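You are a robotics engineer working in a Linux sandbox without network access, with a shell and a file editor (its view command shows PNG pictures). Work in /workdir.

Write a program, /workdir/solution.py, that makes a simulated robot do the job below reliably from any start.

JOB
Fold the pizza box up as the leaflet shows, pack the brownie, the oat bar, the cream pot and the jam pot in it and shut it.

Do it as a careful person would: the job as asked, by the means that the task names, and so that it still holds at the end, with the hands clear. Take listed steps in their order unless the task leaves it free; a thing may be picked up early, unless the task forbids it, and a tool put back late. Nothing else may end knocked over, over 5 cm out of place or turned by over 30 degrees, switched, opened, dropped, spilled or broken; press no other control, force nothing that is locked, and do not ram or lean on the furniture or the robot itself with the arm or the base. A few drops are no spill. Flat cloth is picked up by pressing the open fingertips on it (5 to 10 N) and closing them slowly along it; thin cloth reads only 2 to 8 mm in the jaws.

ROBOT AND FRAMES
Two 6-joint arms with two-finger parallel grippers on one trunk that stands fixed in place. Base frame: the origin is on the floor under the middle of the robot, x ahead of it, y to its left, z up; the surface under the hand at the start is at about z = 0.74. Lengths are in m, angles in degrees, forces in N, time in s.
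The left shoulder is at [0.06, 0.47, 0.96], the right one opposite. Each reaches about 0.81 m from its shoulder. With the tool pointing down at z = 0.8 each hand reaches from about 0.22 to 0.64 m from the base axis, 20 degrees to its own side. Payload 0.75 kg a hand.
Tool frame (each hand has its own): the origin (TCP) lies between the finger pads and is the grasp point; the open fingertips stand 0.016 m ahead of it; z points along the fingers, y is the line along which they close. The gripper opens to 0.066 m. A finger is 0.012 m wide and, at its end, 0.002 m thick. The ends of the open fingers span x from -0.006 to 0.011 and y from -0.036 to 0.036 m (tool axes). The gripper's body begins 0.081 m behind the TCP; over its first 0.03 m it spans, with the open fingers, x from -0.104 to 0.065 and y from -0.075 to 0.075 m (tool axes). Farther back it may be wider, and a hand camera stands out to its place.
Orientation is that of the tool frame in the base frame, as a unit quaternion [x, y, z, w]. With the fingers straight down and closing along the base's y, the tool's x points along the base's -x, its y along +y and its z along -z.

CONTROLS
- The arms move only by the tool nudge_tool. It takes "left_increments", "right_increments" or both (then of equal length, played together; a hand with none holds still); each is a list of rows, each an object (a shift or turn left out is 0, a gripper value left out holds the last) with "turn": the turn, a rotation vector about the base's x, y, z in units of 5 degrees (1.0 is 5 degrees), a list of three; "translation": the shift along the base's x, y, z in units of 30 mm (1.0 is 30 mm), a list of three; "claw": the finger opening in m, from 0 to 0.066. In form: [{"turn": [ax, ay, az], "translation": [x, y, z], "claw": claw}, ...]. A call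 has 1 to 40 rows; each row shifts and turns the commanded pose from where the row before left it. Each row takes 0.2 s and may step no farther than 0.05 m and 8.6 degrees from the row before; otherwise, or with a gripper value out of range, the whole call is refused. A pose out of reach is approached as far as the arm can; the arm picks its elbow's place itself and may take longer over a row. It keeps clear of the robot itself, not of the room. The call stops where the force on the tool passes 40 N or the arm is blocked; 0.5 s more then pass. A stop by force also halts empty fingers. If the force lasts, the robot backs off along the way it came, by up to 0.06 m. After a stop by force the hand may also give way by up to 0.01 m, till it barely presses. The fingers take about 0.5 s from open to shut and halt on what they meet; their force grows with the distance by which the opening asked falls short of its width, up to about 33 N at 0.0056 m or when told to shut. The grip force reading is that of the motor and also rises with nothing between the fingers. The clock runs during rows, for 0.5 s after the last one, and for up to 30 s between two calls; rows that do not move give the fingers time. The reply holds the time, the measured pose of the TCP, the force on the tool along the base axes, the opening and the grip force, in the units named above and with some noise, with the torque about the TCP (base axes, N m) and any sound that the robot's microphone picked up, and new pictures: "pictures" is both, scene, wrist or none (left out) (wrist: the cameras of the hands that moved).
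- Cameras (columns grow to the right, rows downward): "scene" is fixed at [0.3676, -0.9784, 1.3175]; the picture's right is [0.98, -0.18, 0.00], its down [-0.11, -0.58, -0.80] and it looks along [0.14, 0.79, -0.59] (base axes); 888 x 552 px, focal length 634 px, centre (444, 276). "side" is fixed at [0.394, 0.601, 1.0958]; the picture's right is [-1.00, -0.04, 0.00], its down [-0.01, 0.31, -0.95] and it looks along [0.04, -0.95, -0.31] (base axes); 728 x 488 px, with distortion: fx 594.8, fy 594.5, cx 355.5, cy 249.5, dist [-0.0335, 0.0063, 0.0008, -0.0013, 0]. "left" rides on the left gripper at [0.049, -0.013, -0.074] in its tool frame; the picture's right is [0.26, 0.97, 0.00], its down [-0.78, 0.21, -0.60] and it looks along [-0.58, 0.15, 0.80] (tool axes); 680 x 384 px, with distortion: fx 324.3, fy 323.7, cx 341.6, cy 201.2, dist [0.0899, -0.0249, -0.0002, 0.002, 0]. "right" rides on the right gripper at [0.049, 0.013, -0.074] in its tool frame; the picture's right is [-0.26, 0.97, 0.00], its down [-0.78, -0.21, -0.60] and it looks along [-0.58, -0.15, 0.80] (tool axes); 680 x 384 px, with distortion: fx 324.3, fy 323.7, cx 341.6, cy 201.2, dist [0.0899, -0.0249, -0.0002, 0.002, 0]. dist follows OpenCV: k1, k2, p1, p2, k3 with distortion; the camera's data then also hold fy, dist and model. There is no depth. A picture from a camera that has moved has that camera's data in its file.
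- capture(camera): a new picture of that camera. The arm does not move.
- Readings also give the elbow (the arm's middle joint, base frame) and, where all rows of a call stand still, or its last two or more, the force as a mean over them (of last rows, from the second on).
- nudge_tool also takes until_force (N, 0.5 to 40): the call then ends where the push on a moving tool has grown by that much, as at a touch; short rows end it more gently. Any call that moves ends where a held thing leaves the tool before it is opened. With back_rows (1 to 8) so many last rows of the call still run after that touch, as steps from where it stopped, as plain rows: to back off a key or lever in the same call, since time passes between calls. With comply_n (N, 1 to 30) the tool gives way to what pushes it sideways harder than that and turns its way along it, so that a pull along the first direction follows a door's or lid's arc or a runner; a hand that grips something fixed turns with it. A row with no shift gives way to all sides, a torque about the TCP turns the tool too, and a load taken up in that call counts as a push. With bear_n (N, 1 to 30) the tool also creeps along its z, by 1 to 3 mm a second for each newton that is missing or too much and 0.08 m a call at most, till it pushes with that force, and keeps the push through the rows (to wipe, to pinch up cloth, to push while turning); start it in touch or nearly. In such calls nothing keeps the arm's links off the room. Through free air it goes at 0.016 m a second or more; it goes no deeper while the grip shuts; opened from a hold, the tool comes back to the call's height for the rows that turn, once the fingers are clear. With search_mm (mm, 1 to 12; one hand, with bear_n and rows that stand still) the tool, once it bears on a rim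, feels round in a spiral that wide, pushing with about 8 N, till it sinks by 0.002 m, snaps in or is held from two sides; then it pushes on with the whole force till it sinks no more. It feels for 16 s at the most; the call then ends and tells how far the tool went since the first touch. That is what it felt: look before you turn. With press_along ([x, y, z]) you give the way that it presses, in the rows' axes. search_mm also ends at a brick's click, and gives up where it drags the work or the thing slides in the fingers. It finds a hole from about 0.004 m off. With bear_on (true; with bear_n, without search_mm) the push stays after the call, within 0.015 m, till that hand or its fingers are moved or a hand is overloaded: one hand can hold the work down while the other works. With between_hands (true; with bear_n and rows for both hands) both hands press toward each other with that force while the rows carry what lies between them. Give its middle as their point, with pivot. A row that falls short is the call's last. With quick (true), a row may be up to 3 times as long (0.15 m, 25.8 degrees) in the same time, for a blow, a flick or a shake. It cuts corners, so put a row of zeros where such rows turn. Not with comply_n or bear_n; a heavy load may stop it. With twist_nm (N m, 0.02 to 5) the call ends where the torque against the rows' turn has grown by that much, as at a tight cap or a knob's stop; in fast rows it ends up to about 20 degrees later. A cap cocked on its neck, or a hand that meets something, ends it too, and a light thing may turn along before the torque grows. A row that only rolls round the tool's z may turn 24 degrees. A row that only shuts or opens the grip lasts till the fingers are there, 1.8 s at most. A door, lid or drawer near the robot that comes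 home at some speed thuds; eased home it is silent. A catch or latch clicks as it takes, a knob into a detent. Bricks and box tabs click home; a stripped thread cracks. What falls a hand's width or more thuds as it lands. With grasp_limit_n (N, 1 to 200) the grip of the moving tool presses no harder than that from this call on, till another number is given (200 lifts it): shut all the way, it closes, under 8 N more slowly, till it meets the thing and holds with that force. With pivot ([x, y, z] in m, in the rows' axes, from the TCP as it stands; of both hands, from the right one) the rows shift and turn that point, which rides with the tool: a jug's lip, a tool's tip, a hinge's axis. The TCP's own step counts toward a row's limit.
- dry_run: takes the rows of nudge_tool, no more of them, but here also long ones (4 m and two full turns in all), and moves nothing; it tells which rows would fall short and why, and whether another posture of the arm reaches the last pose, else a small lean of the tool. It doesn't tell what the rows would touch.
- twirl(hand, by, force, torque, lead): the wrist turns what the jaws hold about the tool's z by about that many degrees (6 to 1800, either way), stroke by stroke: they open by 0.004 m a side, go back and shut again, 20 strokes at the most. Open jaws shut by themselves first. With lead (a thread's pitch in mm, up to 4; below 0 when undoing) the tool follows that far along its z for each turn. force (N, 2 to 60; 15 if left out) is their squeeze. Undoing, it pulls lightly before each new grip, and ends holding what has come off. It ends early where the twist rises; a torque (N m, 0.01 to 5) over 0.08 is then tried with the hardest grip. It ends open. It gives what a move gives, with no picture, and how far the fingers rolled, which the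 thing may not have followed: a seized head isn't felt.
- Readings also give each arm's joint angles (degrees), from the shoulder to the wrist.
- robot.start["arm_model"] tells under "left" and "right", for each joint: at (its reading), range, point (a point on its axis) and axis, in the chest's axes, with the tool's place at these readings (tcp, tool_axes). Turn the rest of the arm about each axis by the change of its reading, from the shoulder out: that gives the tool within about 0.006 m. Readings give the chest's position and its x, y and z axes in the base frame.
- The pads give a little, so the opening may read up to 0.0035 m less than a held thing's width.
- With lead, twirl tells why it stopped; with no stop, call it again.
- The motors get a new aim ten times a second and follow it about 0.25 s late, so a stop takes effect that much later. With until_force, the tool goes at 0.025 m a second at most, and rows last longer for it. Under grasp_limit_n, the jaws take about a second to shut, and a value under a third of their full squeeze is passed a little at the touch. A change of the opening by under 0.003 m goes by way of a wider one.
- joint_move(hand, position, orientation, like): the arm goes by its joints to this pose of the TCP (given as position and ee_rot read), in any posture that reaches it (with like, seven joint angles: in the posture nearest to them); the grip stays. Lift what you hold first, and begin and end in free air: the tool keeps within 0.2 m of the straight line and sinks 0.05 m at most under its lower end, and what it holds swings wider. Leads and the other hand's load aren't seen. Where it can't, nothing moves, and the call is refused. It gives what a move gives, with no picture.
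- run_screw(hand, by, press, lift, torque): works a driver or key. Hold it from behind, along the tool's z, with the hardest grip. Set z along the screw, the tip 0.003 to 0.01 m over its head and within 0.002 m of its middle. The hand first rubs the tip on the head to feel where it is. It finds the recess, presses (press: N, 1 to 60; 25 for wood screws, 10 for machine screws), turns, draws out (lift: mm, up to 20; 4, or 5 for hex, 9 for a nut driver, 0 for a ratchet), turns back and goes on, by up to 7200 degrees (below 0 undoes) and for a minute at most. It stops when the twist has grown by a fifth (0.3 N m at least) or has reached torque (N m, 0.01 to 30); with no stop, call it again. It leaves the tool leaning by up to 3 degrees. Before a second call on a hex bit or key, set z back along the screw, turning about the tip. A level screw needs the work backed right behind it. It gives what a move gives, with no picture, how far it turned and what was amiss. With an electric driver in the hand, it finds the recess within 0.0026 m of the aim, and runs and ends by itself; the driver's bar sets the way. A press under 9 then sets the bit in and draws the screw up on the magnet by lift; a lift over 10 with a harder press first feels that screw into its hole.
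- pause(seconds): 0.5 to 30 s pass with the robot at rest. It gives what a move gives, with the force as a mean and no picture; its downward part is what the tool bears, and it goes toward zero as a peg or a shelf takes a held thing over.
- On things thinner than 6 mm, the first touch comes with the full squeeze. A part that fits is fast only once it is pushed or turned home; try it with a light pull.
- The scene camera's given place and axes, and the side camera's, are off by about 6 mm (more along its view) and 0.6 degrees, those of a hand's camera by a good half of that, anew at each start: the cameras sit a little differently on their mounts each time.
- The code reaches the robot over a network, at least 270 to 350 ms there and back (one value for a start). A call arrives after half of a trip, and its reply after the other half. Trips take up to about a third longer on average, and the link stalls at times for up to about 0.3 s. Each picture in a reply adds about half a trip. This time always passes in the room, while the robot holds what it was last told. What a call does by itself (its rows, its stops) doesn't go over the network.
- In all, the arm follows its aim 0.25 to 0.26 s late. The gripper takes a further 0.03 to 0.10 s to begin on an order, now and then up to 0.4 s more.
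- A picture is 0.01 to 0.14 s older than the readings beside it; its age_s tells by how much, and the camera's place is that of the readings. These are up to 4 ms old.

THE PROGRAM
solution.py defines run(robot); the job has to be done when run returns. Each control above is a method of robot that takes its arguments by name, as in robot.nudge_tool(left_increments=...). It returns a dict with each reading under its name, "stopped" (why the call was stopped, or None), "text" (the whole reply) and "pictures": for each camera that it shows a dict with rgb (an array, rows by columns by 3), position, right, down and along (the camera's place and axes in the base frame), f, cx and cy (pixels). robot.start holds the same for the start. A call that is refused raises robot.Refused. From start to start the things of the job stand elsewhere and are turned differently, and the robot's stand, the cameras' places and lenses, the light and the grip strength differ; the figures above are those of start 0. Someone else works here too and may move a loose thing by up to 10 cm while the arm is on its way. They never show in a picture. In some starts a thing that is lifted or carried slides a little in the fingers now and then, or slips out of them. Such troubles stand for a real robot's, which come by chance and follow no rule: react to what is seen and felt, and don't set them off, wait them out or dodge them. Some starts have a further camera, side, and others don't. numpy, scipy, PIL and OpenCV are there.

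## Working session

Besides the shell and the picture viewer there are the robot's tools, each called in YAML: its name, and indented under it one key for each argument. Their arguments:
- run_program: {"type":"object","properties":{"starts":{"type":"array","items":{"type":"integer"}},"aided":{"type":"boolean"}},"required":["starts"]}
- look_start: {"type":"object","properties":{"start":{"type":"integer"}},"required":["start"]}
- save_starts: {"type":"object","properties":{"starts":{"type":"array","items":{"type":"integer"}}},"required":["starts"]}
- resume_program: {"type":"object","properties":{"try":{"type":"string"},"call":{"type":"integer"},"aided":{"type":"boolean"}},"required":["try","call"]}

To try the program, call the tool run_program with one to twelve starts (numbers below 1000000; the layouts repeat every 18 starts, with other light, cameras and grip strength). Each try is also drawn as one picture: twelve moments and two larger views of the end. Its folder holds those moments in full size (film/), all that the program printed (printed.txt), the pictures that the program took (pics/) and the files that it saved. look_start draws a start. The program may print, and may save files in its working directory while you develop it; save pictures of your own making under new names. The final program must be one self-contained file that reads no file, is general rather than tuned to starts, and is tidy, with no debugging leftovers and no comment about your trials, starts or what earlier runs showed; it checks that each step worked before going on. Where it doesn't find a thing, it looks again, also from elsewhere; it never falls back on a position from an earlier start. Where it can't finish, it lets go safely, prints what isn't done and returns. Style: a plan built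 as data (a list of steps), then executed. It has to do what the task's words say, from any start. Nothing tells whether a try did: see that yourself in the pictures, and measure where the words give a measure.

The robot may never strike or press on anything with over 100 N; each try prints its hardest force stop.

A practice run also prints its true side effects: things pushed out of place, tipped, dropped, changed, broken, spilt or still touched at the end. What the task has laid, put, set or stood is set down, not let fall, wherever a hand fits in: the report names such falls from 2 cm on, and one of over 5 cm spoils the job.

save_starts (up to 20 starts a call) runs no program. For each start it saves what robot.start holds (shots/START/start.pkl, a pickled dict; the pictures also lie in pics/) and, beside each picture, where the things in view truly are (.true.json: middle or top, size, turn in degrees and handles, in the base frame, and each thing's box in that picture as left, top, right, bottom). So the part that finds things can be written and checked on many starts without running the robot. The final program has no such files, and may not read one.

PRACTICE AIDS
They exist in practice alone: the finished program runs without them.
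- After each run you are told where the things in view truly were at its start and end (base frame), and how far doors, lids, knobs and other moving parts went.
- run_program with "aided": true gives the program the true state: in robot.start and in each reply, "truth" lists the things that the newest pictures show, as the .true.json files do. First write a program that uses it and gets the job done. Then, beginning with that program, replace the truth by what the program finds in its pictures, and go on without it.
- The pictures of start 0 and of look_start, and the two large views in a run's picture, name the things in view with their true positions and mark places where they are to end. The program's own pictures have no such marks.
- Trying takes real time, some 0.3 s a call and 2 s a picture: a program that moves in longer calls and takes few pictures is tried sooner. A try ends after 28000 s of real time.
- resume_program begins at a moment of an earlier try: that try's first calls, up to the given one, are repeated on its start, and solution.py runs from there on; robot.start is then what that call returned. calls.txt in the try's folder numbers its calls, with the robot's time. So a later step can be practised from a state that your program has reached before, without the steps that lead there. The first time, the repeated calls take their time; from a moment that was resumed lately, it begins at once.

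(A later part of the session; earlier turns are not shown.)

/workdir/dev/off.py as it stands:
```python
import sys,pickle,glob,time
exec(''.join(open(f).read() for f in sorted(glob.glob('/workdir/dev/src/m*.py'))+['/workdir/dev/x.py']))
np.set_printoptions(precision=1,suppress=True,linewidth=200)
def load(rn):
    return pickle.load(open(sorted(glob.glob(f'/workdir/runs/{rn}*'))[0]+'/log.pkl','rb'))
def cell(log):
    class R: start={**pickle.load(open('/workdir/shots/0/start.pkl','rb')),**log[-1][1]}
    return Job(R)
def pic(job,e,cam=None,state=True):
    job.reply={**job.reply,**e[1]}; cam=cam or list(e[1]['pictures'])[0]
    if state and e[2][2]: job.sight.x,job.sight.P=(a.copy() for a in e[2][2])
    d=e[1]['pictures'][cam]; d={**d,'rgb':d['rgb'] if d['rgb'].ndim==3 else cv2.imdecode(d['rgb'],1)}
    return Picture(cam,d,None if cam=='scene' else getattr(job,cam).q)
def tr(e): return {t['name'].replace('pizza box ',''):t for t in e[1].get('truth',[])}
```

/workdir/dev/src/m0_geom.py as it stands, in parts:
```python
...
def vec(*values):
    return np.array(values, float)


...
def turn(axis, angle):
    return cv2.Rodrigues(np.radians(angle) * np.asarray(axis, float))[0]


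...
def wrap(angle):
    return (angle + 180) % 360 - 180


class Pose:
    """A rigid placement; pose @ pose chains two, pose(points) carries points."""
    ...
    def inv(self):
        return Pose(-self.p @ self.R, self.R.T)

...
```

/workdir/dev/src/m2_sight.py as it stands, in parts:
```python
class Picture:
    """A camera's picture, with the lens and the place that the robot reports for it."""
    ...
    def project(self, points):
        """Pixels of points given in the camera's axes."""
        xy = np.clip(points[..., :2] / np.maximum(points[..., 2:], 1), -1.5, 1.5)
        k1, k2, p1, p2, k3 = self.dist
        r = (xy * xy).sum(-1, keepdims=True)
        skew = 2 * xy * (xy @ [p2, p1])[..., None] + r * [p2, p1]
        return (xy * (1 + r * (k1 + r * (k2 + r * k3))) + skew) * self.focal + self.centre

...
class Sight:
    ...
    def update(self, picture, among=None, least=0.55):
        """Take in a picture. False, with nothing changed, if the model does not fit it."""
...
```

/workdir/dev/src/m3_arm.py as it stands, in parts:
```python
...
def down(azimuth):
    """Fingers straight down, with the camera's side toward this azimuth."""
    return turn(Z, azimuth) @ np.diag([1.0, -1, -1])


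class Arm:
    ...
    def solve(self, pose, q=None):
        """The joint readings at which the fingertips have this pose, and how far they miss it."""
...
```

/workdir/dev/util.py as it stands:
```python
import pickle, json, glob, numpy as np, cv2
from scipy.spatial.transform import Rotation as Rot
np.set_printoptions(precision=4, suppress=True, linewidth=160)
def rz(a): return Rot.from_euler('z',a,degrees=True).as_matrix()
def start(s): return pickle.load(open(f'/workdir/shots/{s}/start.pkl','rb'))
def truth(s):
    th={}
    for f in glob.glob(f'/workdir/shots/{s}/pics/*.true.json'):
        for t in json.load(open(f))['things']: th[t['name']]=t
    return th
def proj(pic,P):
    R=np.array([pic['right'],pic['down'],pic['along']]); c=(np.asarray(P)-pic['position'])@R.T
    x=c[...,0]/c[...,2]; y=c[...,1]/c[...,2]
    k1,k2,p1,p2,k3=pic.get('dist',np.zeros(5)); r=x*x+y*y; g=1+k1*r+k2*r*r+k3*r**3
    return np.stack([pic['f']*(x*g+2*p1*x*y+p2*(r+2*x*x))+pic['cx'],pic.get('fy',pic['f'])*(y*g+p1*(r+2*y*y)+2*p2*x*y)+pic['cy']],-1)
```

resume_program:
  try: "064_start0"
  call: 388
  aided: true

```text
start 0: the program ran to its end; ended at 1054 s after 155 calls; force stops 1, the hardest at 42 N; side effects: none; picture: runs/068_start0/film.png
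truly, at the start (base frame, m): pizza box middle [0.462, -0.25, 0.741], turned 169.0 degrees; brownie middle [0.557, 0.09, 0.757], turned -98.0 degrees; pizza box inside top [0.462, -0.252, 0.743], turned 169.0 degrees; oat bar middle [0.535, 0.0, 0.755], turned -15.0 degrees; cream pot middle [0.449, 0.113, 0.755], turned -102.0 degrees; jam pot middle [0.431, 0.025, 0.755], turned -102.0 degrees; pizza box right side middle [0.356, -0.23, 0.741], turned to 0.0 degrees (shut 90.0, open 0.0); pizza box right front ear middle [0.378, -0.116, 0.741], turned to -0.0 degrees (shut 90.0, open 0.0); pizza box front wall middle [0.484, -0.139, 0.741], turned to -0.0 degrees (shut 90.0, open 0.0); pizza box wall top middle [0.488, -0.114, 0.741], turned to 0.0 degrees (shut 90.0, open 0.0); pizza box right back ear middle [0.335, -0.34, 0.741], turned to 0.0 degrees (shut 90.0, open 0.0); pizza box back wall middle [0.441, -0.361, 0.741], turned to -0.0 degrees (shut 90.0, open 0.0); pizza box inner wall middle [0.493, -0.09, 0.741], turned to 0.0 degrees (shut 90.0, open 0.0); snack tray middle [0.494, 0.057, 0.742], turned -102.0 degrees; pizza box left side middle [0.569, -0.27, 0.741], turned to 0.0 degrees (shut 90.0, open 0.0); pizza box left front ear middle [0.59, -0.157, 0.741], turned to -0.0 degrees (shut 90.0, open 0.0)
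truly, at the end (base frame, m): pizza box middle [0.423, -0.344, 0.742], turned -164.0 degrees; brownie middle [0.557, 0.09, 0.757], turned -98.0 degrees; pizza box inside top [0.424, -0.346, 0.743], turned -164.0 degrees; oat bar middle [0.535, 0.0, 0.755], turned -15.0 degrees; cream pot middle [0.449, 0.113, 0.755], turned -102.0 degrees; jam pot middle [0.431, 0.025, 0.755], turned -102.0 degrees; pizza box lid flap middle [0.509, -0.636, 0.758], turned to 103.2 degrees (shut 90.0, open 0.0); pizza box lid middle [0.485, -0.557, 0.741], turned to 0.0 degrees (shut 90.0, open 0.0); pizza box left lid wing middle [0.562, -0.538, 0.758], turned to 102.7 degrees (shut 90.0, open 0.0); pizza box right lid wing middle [0.41, -0.582, 0.758], turned to 98.9 degrees (shut 90.0, open 0.0); pizza box back wall middle [0.455, -0.453, 0.742], turned to -0.0 degrees (shut 90.0, open 0.0); pizza box left back ear middle [0.51, -0.416, 0.763], turned to 78.0 degrees (shut 90.0, open 0.0); pizza box right back ear middle [0.39, -0.453, 0.763], turned to 74.1 degrees (shut 90.0, open 0.0); blue tea towel middle [0.45, 0.394, 0.767], its own corners [[0.509, 0.474, 0.75], [0.459, 0.427, 0.745], [0.368, 0.312, 0.746], [0.485, 0.405, 0.773]], 19% lying open; pizza box left side middle [0.507, -0.32, 0.763], turned to 89.5 degrees (shut 90.0, open 0.0); pizza box right side middle [0.34, -0.369, 0.763], turned to 90.0 degrees (shut 90.0, open 0.0)
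truly, parts that move: pizza box right side turns from 90 (shut) to 0 (open) degrees: 0 at the start, 0 to 90.1 on the way, 90 at the end; pizza box right front ear turns from 90 (shut) to 0 (open) degrees: -0 at the start, -0 to 90.1 on the way, 89.6 at the end; pizza box front wall turns from 90 (shut) to 0 (open) degrees: -0 at the start, -0 to 90.6 on the way, 89.4 at the end; pizza box wall top turns from 90 (shut) to 0 (open) degrees: 0 at the start, 0 to 98.5 on the way, 80.3 at the end; pizza box right back ear turns from 90 (shut) to 0 (open) degrees: 0 at the start, 0 to 74.7 on the way, 74.1 at the end; pizza box back wall turns from 90 (shut) to 0 (open) degrees: -0 at the start, -0.5 to 0.3 on the way, -0 at the end; pizza box inner wall turns from 90 (shut) to 0 (open) degrees: 0 at the start, 0 to 108.3 on the way, 98.6 at the end; pizza box left side turns from 90 (shut) to 0 (open) degrees: 0 at the start, 0 to 90.5 on the way, 89.5 at the end
-6. 17.] slid=-3 q4=7,44 w=11.8 g=14   FW=90.6 WT=68.8 IW=108.3
414 roll_ r in[-7.4  7.6] out[1.1 7.6] F=[-1.  1.  1.] slid=-1 q4=-2,53 w=8.5 g=16  heard: click, click FW=89.6 WT=80.4 IW=100.1
415 roll_ r in[-31.2   8.8] out[24.3  8.5] F=[-6.  5.  1.] slid=-1 q4=-2,53 w=55.5 g=0   FW=89.4 WT=80.3 IW=98.6
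  see 418 roll_  RS=90/90 LS=89/90 box=[ 435. -294.  168.] e=[-0.6 -0.1] t=794
MARK 418 roll_ t=794
MARK 418 set_s t=794
  see 429 keep_  RS=90/90 box=[ 427. -351.  198.] e=[0.1 0.4] t=816
MARK 429 keep_ t=816
440 fold RW r in[-17.    3.2] out[37.4  1.4] F=[ 4.  2. 26.] slid=1 q4=1,36 w=54.4 g=9   RW=0.2
444 fold RW r in[-17.5   3.1] out[36.9  1.3] F=[14. -2. 27.] slid=1 q4=1,36 w=54.4 g=9   RW=1.9
445 fold RW r in[-17.7   3.3] out[34.8 12.9] F=[14. -3. 26.] slid=1 q4=-9,52 w=53.3 g=7   RW=21.3
446 fold RW r in[-17.5   4. ] out[29.3 23.4] F=[15. -3. 27.] slid=1 q4=-14,67 w=50.7 g=5   RW=40.7
447 fold RW r in[-18.    4.6] out[17.9 32.5] F=[15. -3. 29.] slid=1 q4=-19,87 w=45.5 g=2   RW=64.1
448 fold RW r in[-18.1   4.7] out[16.6 33.2] F=[16. -4. 31.] slid=1 q4=-19,88 w=44.8 g=4   RW=66.5
450 fold RW r in[-19.4   4.9] out[22.6 39.4] F=[-7.  4. 19.] slid=0 q4=-19,88 w=54.4 g=0   RW=36.2
  see 453 fold RW  RW=35/36 box=[ 427. -350.  197.] e=[0.  0.6] t=862
458 fold RW r in[-32.2   3.6] out[23.3 12.1] F=[ 6.  1. 21.] slid=-0 q4=-9,51 w=56.2 g=6   RW=55.0
459 fold RW r in[-32.1   4.3] out[14.2 22.2] F=[ 7. -0. 22.] slid=-0 q4=-14,67 w=49.6 g=3   RW=76.6
460 fold RW r in[-32.4   4.7] out[-0.3 28.5] F=[ 8.  0. 24.] slid=-0 q4=-18,87 w=40.0 g=0   RW=103.5
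461 fold RW r in[-29.5   4.2] out[-21.6   8.9] F=[-2.  3. 29.] slid=-0 q4=-16,80 w=9.2 g=16   RW=164.9
463 fold RW r in[-29.9   5. ] out[-20.9  12.1] F=[-5.  2.  8.] slid=-0 q4=-18,90 w=11.5 g=0 stopped in row 3 (right hand): the held thing left the tool; the commanded pose   
464 fold RW r in[-31.    4.9] out[ 8.5 36.1] F=[-6.  3. 18.] slid=-2 q4=-19,89 w=50.3 g=0   RW=99.0
  see 467 fold RW  RW=97/99 box=[ 429. -349.  197.] e=[-0.2 -0.2] t=898
MARK 467 fold RW t=898
  see 490 fold LW  LW=37/39 box=[ 427. -349.  197.] e=[0.1 0.6] t=937
  see 505 fold LW  LW=101/103 box=[ 426. -348.  197.] e=[-0.4  0. ] t=974
MARK 505 fold LW t=974
  see 529 fold LF  LF=31/31 box=[ 423. -342.  197.] e=[0.5 1. ] t=1016
  see 543 fold LF  LF=107/103 box=[ 424. -344.  196.] e=[0.7 0.5] t=1053
MARK 543 fold LF t=1053
END FW=89 IW=99 LBE=78 LFE=90 LW=103 LS=90 LF=103 RBE=74 RFE=90 RW=99 RS=90 WT=80 box=[ 423. -344.  742.] -164.0 tilt=0
```

```bash
cd /workdir; head -32 runs/068*/printed.txt; cd dev; python v.py 68 2 760 417:s 418:r 542:s 543:r
```

```text
  see 391 roll_  WT=61/49 IW=0/7 RFE=79/87 LFE=73/85 box=[ 436. -293.  169.] e=[-0.2  1.6] t=749
404 roll_ r in[-26.8  16.6] out[ 1.3 16.8] F=[ 3. -3.  1.] slid=-2 q4=-1,52 w=28.1 g=2 stopped in row 3 (right hand): the held thing left the tool; the commanded pose   
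407 roll_ r in[-17.8  15.1] out[ 2.2 15.2] F=[-10.   7.  12.] slid=-0 q4=-2,53 w=20.0 g=31   FW=88.5 WT=94.0 IW=65.1
408 roll_ r in[-16.3  15.1] out[ 3.3 15.2] F=[-10.   6.  12.] slid=1 q4=-2,53 w=19.6 g=31   FW=88.6 WT=92.3 IW=67.5
409 roll_ r in[-14.7  15.1] out[ 4.5 15.1] F=[-10.   6.  13.] slid=2 q4=-2,53 w=19.2 g=29   FW=88.5 WT=90.7 IW=70.0
410 roll_ r in[-14.5  14.9] out[ 4.7 15. ] F=[-3.  0. 30.] slid=3 q4=-2,53 w=19.2 g=28   FW=88.5 WT=89.7 IW=71.5
411 roll_ r in[-14.3  14.9] out[ 4.6 15. ] F=[-1.  2.  4.] slid=3 q4=-2,53 w=18.9 g=28 stopped in row 4 (right hand): the force on the tool passed its limit at 42 N (t  FW=88.5 WT=88.0 IW=74.0
412 roll_ r in[-13.4  14.8] out[ 4.7 14.9] F=[ 2. -6. 36.] slid=3 q4=-2,53 w=18.1 g=26   FW=88.5 WT=86.0 IW=77.0
413 roll_ r in[-11.7   8.6] out[-0.  10.3] F=[ 6. -6. 17.] slid=-3 q4=7,44 w=11.8 g=14   FW=90.6 WT=68.8 IW=108.3
414 roll_ r in[-7.4  7.6] out[1.1 7.6] F=[-1.  1.  1.] slid=-1 q4=-2,53 w=8.5 g=16  heard: click, click FW=89.6 WT=80.4 IW=100.1
415 roll_ r in[-31.2   8.8] out[24.3  8.5] F=[-6.  5.  1.] slid=-1 q4=-2,53 w=55.5 g=0   FW=89.4 WT=80.3 IW=98.6
  see 418 roll_  RS=90/90 LS=89/90 box=[ 435. -294.  168.] e=[-0.6 -0.1] t=794
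MARK 418 roll_ t=794
MARK 418 set_s t=794
  see 429 keep_  RS=90/90 box=[ 427. -351.  198.] e=[0.1 0.4] t=816
MARK 429 keep_ t=816
440 fold RW r in[-17.    3.2] out[37.4  1.4] F=[ 4.  2. 26.] slid=1 q4=1,36 w=54.4 g=9   RW=0.2
444 fold RW r in[-17.5   3.1] out[36.9  1.3] F=[14. -2. 27.] slid=1 q4=1,36 w=54.4 g=9   RW=1.9
445 fold RW r in[-17.7   3.3] out[34.8 12.9] F=[14. -3. 26.] slid=1 q4=-9,52 w=53.3 g=7   RW=21.3
446 fold RW r in[-17.5   4. ] out[29.3 23.4] F=[15. -3. 27.] slid=1 q4=-14,67 w=50.7 g=5   RW=40.7
447 fold RW r in[-18.    4.6] out[17.9 32.5] F=[15. -3. 29.] slid=1 q4=-19,87 w=45.5 g=2   RW=64.1
448 fold RW r in[-18.1   4.7] out[16.6 33.2] F=[16. -4. 31.] slid=1 q4=-19,88 w=44.8 g=4   RW=66.5
450 fold RW r in[-19.4   4.9] out[22.6 39.4] F=[-7.  4. 19.] slid=0 q4=-19,88 w=54.4 g=0   RW=36.2
  see 453 fold RW  RW=35/36 box=[ 427. -350.  197.] e=[0.  0.6] t=862
458 fold RW r in[-32.2   3.6] out[23.3 12.1] F=[ 6.  1. 21.] slid=-0 q4=-9,51 w=56.2 g=6   RW=55.0
459 fold RW r in[-32.1   4.3] out[14.2 22.2] F=[ 7. -0. 22.] slid=-0 q4=-14,67 w=49.6 g=3   RW=76.6
460 fold RW r in[-32.4   4.7] out[-0.3 28.5] F=[ 8.  0. 24.] slid=-0 q4=-18,87 w=40.0 g=0   RW=103.5
461 fold RW r in[-29.5   4.2] out[-21.6   8.9] F=[-2.  3. 29.] slid=-0 q4=-16,80 w=9.2 g=16   RW=164.9
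463 fold RW r in[-29.9   5. ] out[-20.9  12.1] F=[-5.  2.  8.] slid=-0 q4=-18,90 w=11.5 g=0 stopped in row 3 (right hand): the held thing left the tool; the commanded pose   
464 fold RW r in[-31.    4.9] out[ 8.5 36.1] F=[-6.  3. 18.] slid=-2 q4=-19,89 w=50.3 g=0   RW=99.0
  see 467 fold RW  RW=97/99 box=[ 429. -349.  197.] e=[-0.2 -0.2] t=898
MARK 467 fold RW t=898
```

View /workdir/dev/a.png

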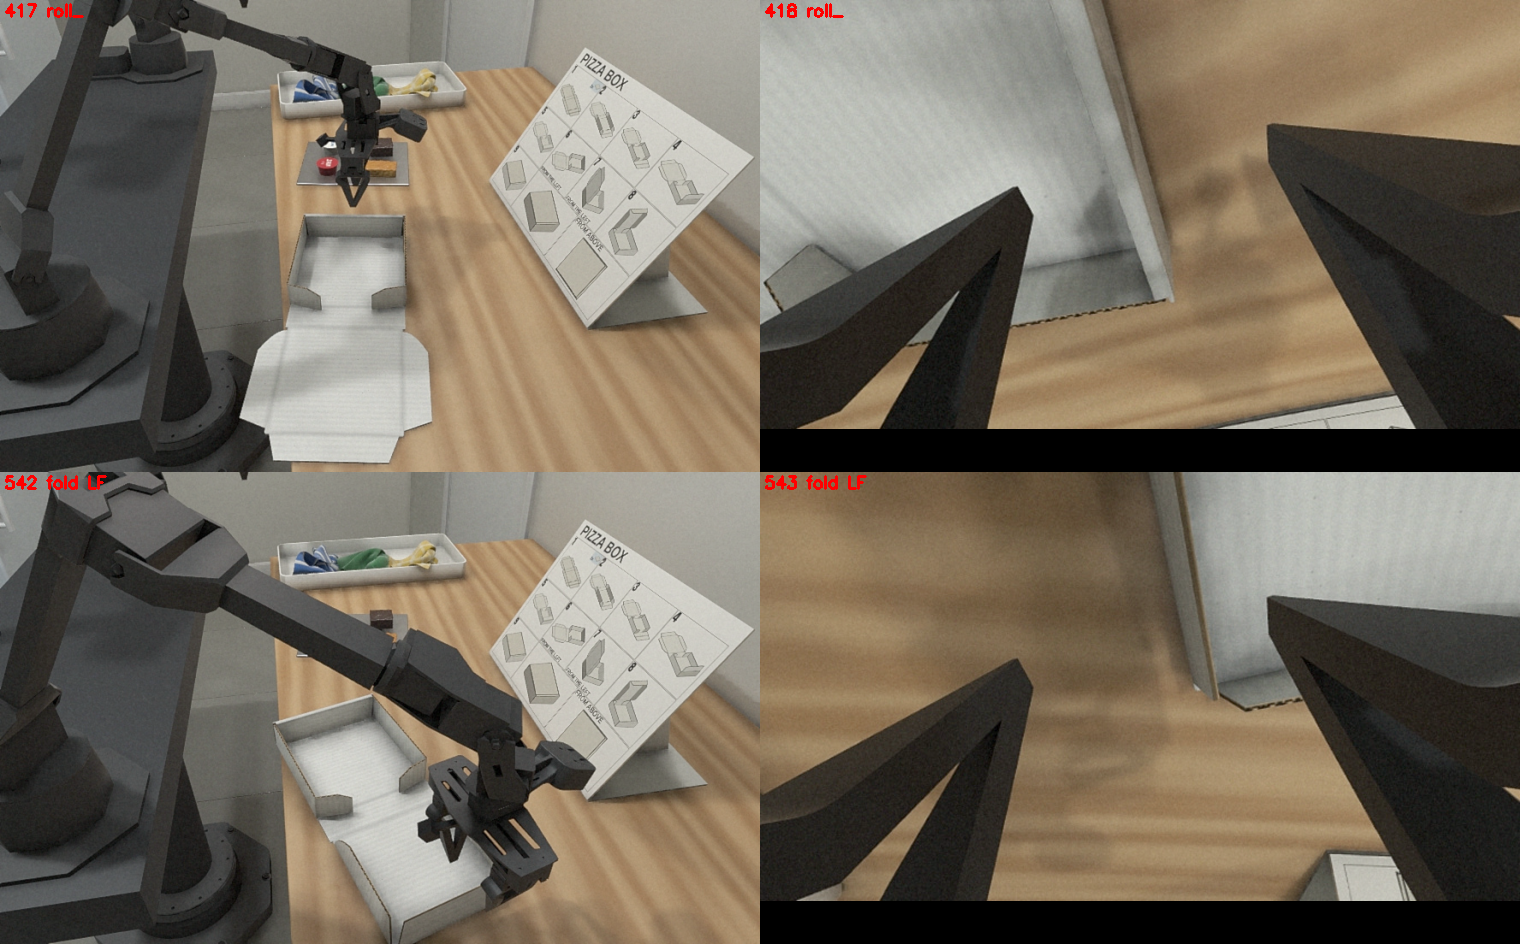

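```bash
cd /workdir/dev; cat > t9.py <<'E'
from off import *
import json
for s in range(18):
    t={x['name']:x for x in (lambda d:d if isinstance(d,list) else d.get('things',d))(json.load(open(f'/workdir/shots/{s}/pics/000_scene.true.json')))}
    if s==0: print(t['snack tray'],t['brownie'],t['oat bar'],t['jam pot'])
    tr_=t.get('snack tray')
    if not tr_: print(s,'no tray'); continue
    T=Pose(np.array(tr_['centre'])*1000,turn(Z,tr_['yaw']))
    c=T(np.array([[a*tr_['size'][0]*500,b*tr_['size'][1]*500,0] for a in(1,-1) for b in (1,-1)]))
    near=c[np.argsort(c[:,1])[:2],:2]
    print(s,'tray',T.p[:2],tr_['yaw'],'near',near.round().tolist(),' '.join(f"{n[:3]}{T.inv()(np.array(t[n]['centre'])*1000)[:2].round()}{wrap(t[n]['yaw']-tr_['yaw']):.0f}" for n in('brownie','oat bar','cream pot','jam pot') if n in t))
log=load('068'); job=cell(log); e=[e for e in log if e[1].get('pictures')][-1]; pic(job,e)
print(job.left.chain.range)
for cx,cy,yaw in[(430,-195,165),(430,-195,180),(430,-210,170),(400,-180,170),(350,-150,170)]:
    B=Pose([cx,cy,740],turn(Z,yaw)); out=[]
    for tau in(0,10,20,30,40):
        q,m=job.left.solve(B@Pose([45,-88,18],turn(Y,tau)@down(0))); out.append(f'{tau}:q3={q[2]:.0f},m={m:.0f}')
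    print(cx,cy,yaw,out,q)
E
python t9.py
```

```text
{'name': 'snack tray', 'centre': [0.494, 0.057, 0.742], 'size': [0.19, 0.23, 0.005], 'yaw': -102.0, 'tilt': 0, 'foot_top_z': [0.74, 0.745], 'box': [346, 166, 478, 218]} {'name': 'brownie', 'centre': [0.557, 0.09, 0.757], 'size': [0.052, 0.052, 0.024], 'yaw': -98.0, 'tilt': 0, 'foot_top_z': [0.745, 0.769], 'box': [432, 161, 460, 184]} {'name': 'oat bar', 'centre': [0.535, 0.0, 0.755], 'size': [0.075, 0.04, 0.02], 'yaw': -15.0, 'tilt': 0, 'foot_top_z': [0.745, 0.765], 'box': [421, 187, 464, 208]} {'name': 'jam pot', 'centre': [0.431, 0.025, 0.755], 'size': [0.045, 0.045, 0.021], 'yaw': -102.0, 'tilt': 0, 'foot_top_z': [0.745, 0.766], 'box': [370, 184, 395, 206]}
0 tray [494.  57.] -102.0 near [[587.0, -60.0], [362.0, -12.0]] bro[-45.  55.]4 oat[47. 52.]87 cre[-45. -56.]0 jam[ 44. -55.]0
1 tray [518. 107.] -142.0 near [[514.0, -42.0], [664.0, 75.0]] bro[-46.  55.]4 oat[48. 51.]87 cre[-46. -56.]0 jam[ 45. -55.]0
2 tray [450. 153.] 143.0 near [[457.0, 4.0], [305.0, 118.0]] bro[-44.  55.]4 oat[49. 52.]87 cre[-45. -55.]0 jam[ 45. -55.]0
3 no tray
4 tray [450. 190.] -96.0 near [[554.0, 83.0], [326.0, 108.0]] bro[-44.  56.]4 oat[49. 52.]87 cre[-46. -54.]0 jam[ 45. -55.]0
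5 tray [487. 195.] 0.0 near [[582.0, 80.0], [392.0, 80.0]] bro[-45.  55.]4 oat[48. 52.]87 cre[-44. -55.]0 jam[ 46. -55.]0
6 tray [495.  60.] -3.0 near [[584.0, -60.0], [394.0, -50.0]] bro[-45.  55.]4 oat[48. 53.]87 cre[-44. -55.]0 jam[ 45. -55.]0
7 tray [460. 240.] 87.0 near [[570.0, 139.0], [340.0, 151.0]] bro[-45.  55.]4 oat[48. 52.]87 cre[-45. -55.]0 jam[ 45. -55.]0
8 no tray
9 tray [412. 126.] -6.0 near [[494.0, 2.0], [305.0, 22.0]] bro[-46.  54.]4 oat[48. 52.]87 cre[-44. -55.]0 jam[ 45. -55.]0
10 tray [490. 145.] -23.0 near [[533.0, 2.0], [358.0, 76.0]] bro[-45.  55.]4 oat[48. 52.]87 cre[-45. -55.]0 jam[ 45. -55.]0
11 tray [440. 130.] 170.0 near [[514.0, 0.0], [326.0, 33.0]] bro[-45.  55.]4 oat[48. 51.]87 cre[-46. -55.]0 jam[ 44. -55.]0
12 tray [384. 211.] 72.0 near [[464.0, 85.0], [245.0, 156.0]] bro[-45.  55.]4 oat[47. 52.]87 cre[-45. -56.]0 jam[ 45. -55.]0
13 tray [419. 282.] 67.0 near [[488.0, 150.0], [276.0, 239.0]] bro[-45.  55.]4 oat[49. 52.]87 cre[-45. -55.]0 jam[ 44. -55.]0
14 no tray
15 no tray
16 tray [483. 265.] 167.0 near [[550.0, 132.0], [365.0, 174.0]] bro[-45.  55.]4 oat[48. 52.]87 cre[-45. -54.]0 jam[ 45. -55.]0
17 tray [515. 138.] 81.0 near [[614.0, 26.0], [387.0, 62.0]] bro[-45.  55.]4 oat[48. 51.]87 cre[-45. -56.]0 jam[ 44. -56.]0Traceback (most recent call last):
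  File "/workdir/dev/t9.py", line 12, in <module>
    log=load('068'); job=cell(log); e=[e for e in log if e[1].get('pictures')][-1]; pic(job,e)
                                                                                    ~~~^^^^^^^
  File "/workdir/dev/off.py", line 11, in pic
    if state and e[2][2]: job.sight.x,job.sight.P=(a.copy() for a in e[2][2])
                 ~~~~^^^
TypeError: 'NoneType' object is not subscriptable
```

```bash
cd /workdir/dev; python - <<'E'
import cv2,numpy as np,json
ims=[]
for s in range(18):
    im=cv2.imread(f'/workdir/shots/{s}/pics/000_scene.png')
    import pickle
    st=pickle.load(open(f'/workdir/shots/{s}/start.pkl','rb')); rgb=np.asarray(st['pictures']['scene']['rgb'])[:,:,::-1]
    d=json.load(open(f'/workdir/shots/{s}/pics/000_scene.true.json')); d=d if isinstance(d,list) else d.get('things',d)
    t={x['name']:x for x in d}
    b=t['snack tray']['box'] if 'box' in t['snack tray'] else [v for k,v in t['snack tray'].items() if 'box' in k or 'pic' in k][0]
    cx,cy=int((b[0]+b[2])/2),int((b[1]+b[3])/2)
    pad=np.pad(rgb,((100,100),(100,100),(0,0)))
    c=pad[cy+100-55:cy+100+55,cx:cx+200]
    c=cv2.resize(c,(400,220),interpolation=cv2.INTER_CUBIC); cv2.putText(c,str(s),(4,18),0,.6,(0,0,255),2); ims.append(c)
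ims+= [ims[0]*0]*2
cv2.imwrite('a.png',np.vstack([np.hstack(ims[i:i+4]) for i in range(0,20,4)]))
E
```

```text
Traceback (most recent call last):
  File "<stdin>", line 9, in <module>
KeyError: 'snack tray'
```

View /workdir/dev/a.png

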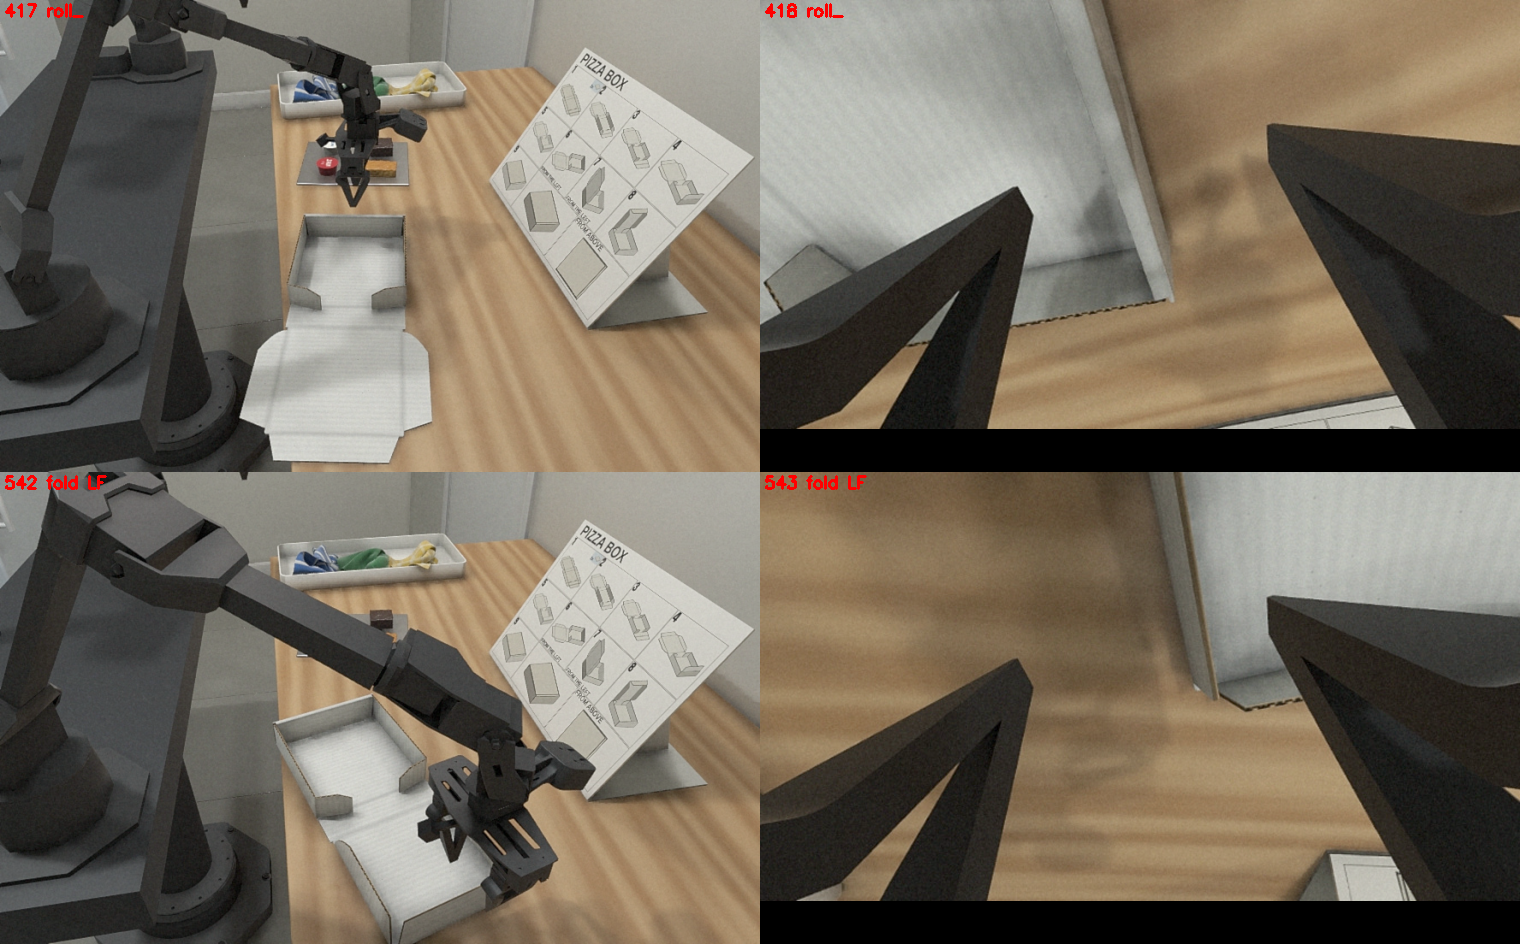

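```bash
cd /workdir/dev; cat > t9.py <<'E'
from off import *
import json
log=load('068'); job=cell(log); e=[e for e in log[:-1] if e[1].get('pictures')][-1]; pic(job,e)
print(job.left.chain.range)
for cx,cy,yaw in[(430,-195,165),(430,-195,180),(430,-210,170),(400,-180,170),(350,-150,170)]:
    B=Pose([cx,cy,740],turn(Z,yaw)); out=[]
    for tau in(0,10,20,30,40):
        q,m=job.left.solve(B@Pose([45,-88,18],turn(Y,tau)@down(0))); out.append(f'{tau}:q3={q[2]:.0f},m={m:.0f}')
    print(cx,cy,yaw,out,q)
ims=[]
for s in range(18):
    st=pickle.load(open(f'/workdir/shots/{s}/start.pkl','rb')); P=Picture('scene',st['pictures']['scene']); rgb=P.rgb[:,:,::-1]
    t={}
    for cam in('scene','left','right','side'):
        try: d=json.load(open(f'/workdir/shots/{s}/pics/000_{cam}.true.json'))
        except: continue
        t.update({x['name']:x for x in (d if isinstance(d,list) else d.get('things',d))})
    c=np.array(t['snack tray']['centre'])*1000 if 'snack tray' in t else vec(450,150,742)
    if s in(3,8,14,15): print(s,t.get('snack tray'))
    cx,cy=P.project(P.reported.inv()(c)).astype(int)
    pad=np.pad(rgb,((100,100),(100,100),(0,0)))
    c=pad[cy+100-55:cy+100+55,cx:cx+200]
    c=cv2.resize(c,(400,220),interpolation=cv2.INTER_CUBIC); cv2.putText(c,str(s),(4,18),0,.6,(0,0,255),2); ims.append(c)
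ims+= [ims[0]*0]*2
cv2.imwrite('a.png',np.vstack([np.hstack(ims[i:i+4]) for i in range(0,20,4)]))
E
python t9.py
```

```text
[[-175.  175.]
 [-104.   70.]
 [   2.  178.]
 [-175.  175.]
 [-105.  126.]
 [-175.  175.]]
430 -195 165 ['0:q3=22,m=142', '10:q3=2,m=91', '20:q3=2,m=152', '30:q3=33,m=0', '40:q3=47,m=0'] [ 67.8  63.7  46.9 -41.8  50.1  75.1]
430 -195 180 ['0:q3=26,m=117', '10:q3=3,m=98', '20:q3=22,m=156', '30:q3=2,m=161', '40:q3=28,m=100'] [ 71.9  69.2  27.7 -40.4  69.7  83.4]
430 -210 170 ['0:q3=22,m=145', '10:q3=2,m=111', '20:q3=22,m=159', '30:q3=2,m=159', '40:q3=29,m=40'] [ 69.8  69.2  29.2 -39.2  61.4  74.1]
400 -180 170 ['0:q3=31,m=89', '10:q3=2,m=138', '20:q3=34,m=0', '30:q3=47,m=0', '40:q3=55,m=0'] [ 71.6  59.6  55.4 -45.4  52.5  86.5]
350 -150 170 ['0:q3=39,m=0', '10:q3=52,m=0', '20:q3=62,m=0', '30:q3=69,m=0', '40:q3=73,m=0'] [ 75.8  51.1  73.5 -51.   48.9  98.7]
3 None
8 None
14 None
15 None
```

View /workdir/dev/a.png

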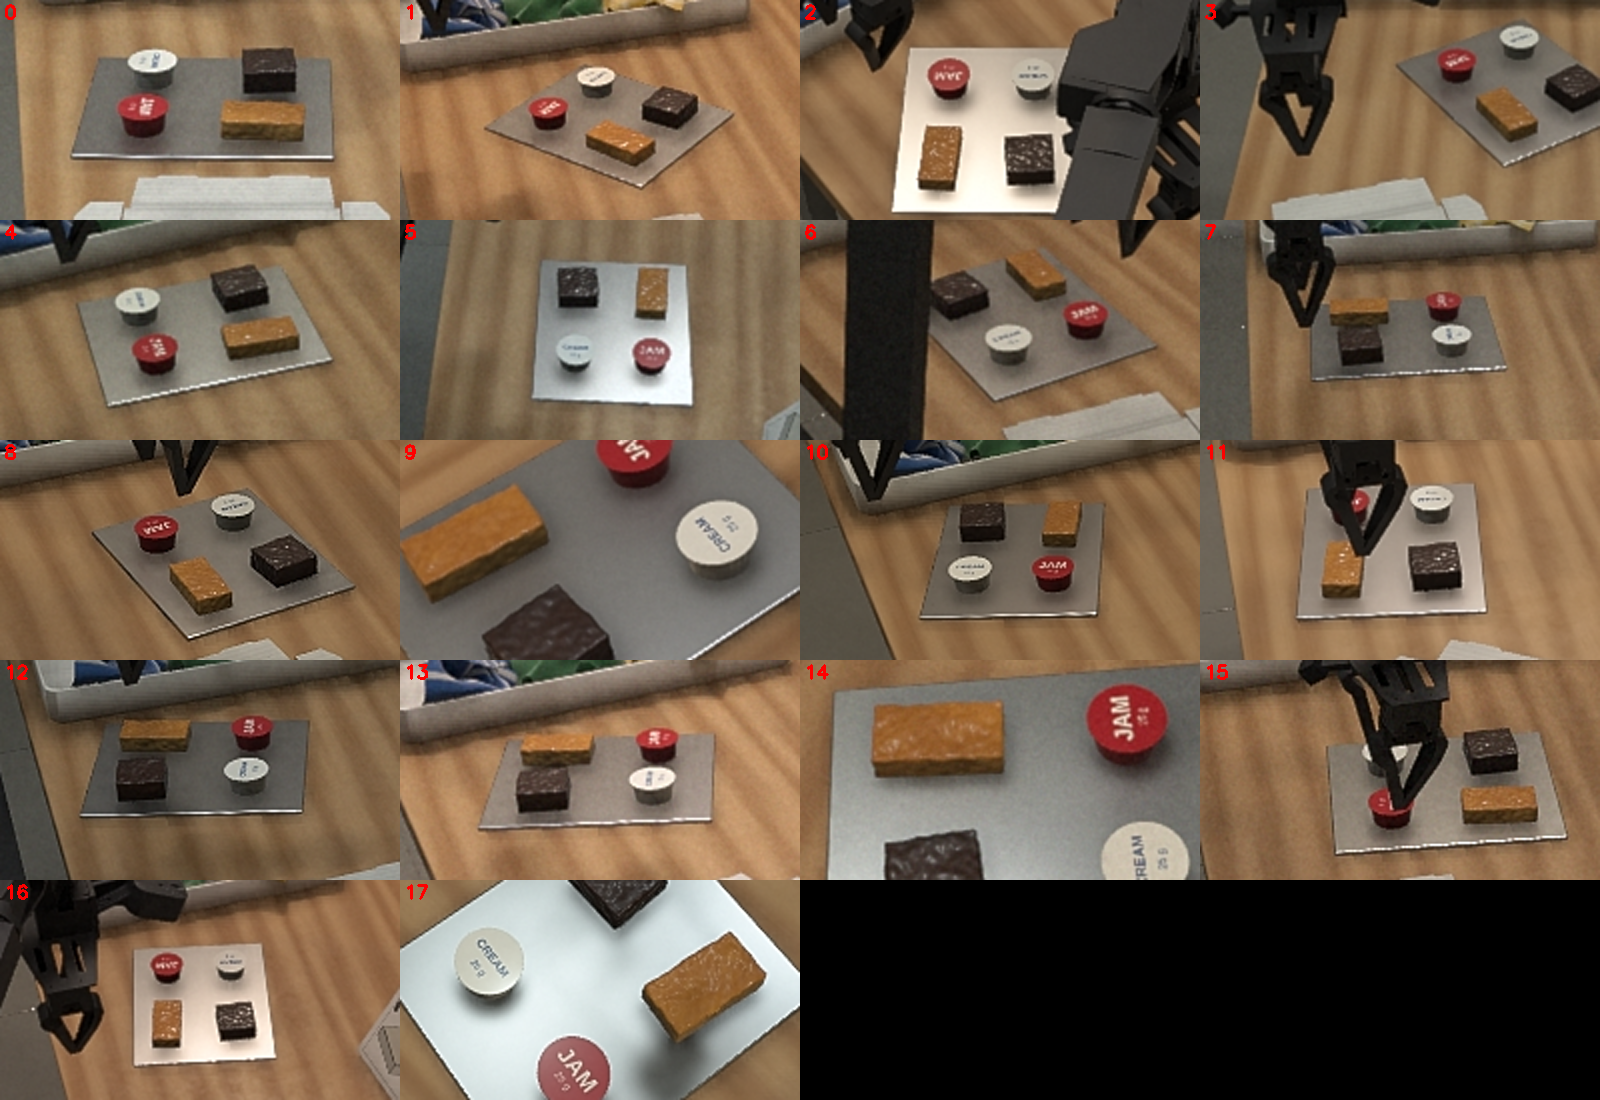

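```bash
cd /workdir/dev; cat > t9.py <<'E'
from off import *
ims=[]
for s in range(18):
    st=pickle.load(open(f'/workdir/shots/{s}/start.pkl','rb')); P=Picture('scene',st['pictures']['scene']); rgb=P.rgb[:,:,::-1]
    print(s,P.reported.p.round(),P.reported.R[:,2].round(2).tolist(),P.focal.round(),P.size,'side' in st['pictures'],st['pictures']['left']['f'],np.shape(st['pictures']['left']['rgb']))
    c=cv2.resize(rgb,(400,250),interpolation=cv2.INTER_AREA); cv2.putText(c,str(s),(4,18),0,.6,(0,0,255),2); ims.append(c)
ims+= [ims[0]*0]*2
cv2.imwrite('a.png',np.vstack([np.hstack(ims[i:i+4]) for i in range(0,20,4)]))
E
python t9.py
```

```text
0 [ 368. -978. 1318.] [0.14, 0.79, -0.59] [634. 634.] [888. 552.] True 324.3 (384, 680, 3)
1 [ 274. -967. 1383.] [0.25, 0.74, -0.63] [532. 532.] [888. 552.] True 324.3 (384, 680, 3)
2 [ -96. -780. 1964.] [0.32, 0.44, -0.84] [758. 758.] [888. 552.] True 324.3 (384, 680, 3)
3 [ 507. -821. 1468.] [-0.02, 0.72, -0.69] [526. 526.] [888. 552.] True 324.3 (384, 680, 3)
4 [ 148. -835. 1472.] [0.32, 0.7, -0.64] [620. 620.] [888. 552.] True 324.3 (384, 680, 3)
5 [ 425. -644. 1657.] [-0.03, 0.53, -0.84] [497. 497.] [888. 552.] True 324.3 (384, 680, 3)
6 [ -216. -1079.  1600.] [0.46, 0.66, -0.59] [758. 758.] [888. 552.] True 324.3 (384, 680, 3)
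7 [ 323. -932. 1376.] [0.13, 0.79, -0.6] [540. 540.] [888. 552.] True 324.3 (384, 680, 3)
8 [    6. -1148.  1580.] [0.31, 0.72, -0.62] [758. 758.] [888. 552.] True 324.3 (384, 680, 3)
9 [-133.  386. 1460.] [0.52, -0.54, -0.66] [758. 758.] [888. 552.] True 324.3 (384, 680, 3)
10 [ 234. -923. 1448.] [0.32, 0.69, -0.65] [566. 566.] [888. 552.] True 324.3 (384, 680, 3)
11 [ 298. -868. 1465.] [0.17, 0.68, -0.72] [575. 575.] [888. 552.] True 324.3 (384, 680, 3)
12 [  149. -1195.  1603.] [0.28, 0.76, -0.59] [758. 758.] [888. 552.] True 324.3 (384, 680, 3)
13 [ 115. -853. 1367.] [0.37, 0.74, -0.56] [619. 619.] [888. 552.] True 324.3 (384, 680, 3)
14 [ 289.  572. 1459.] [0.16, -0.66, -0.73] [724. 724.] [888. 552.] True 324.3 (384, 680, 3)
15 [  184. -1133.  1646.] [0.18, 0.73, -0.66] [758. 758.] [888. 552.] True 324.3 (384, 680, 3)
16 [ 254. -667. 1648.] [0.17, 0.54, -0.83] [462. 462.] [888. 552.] True 324.3 (384, 680, 3)
17 [ 793.  305. 1567.] [-0.41, -0.42, -0.81] [642. 642.] [888. 552.] True 324.3 (384, 680, 3)
```

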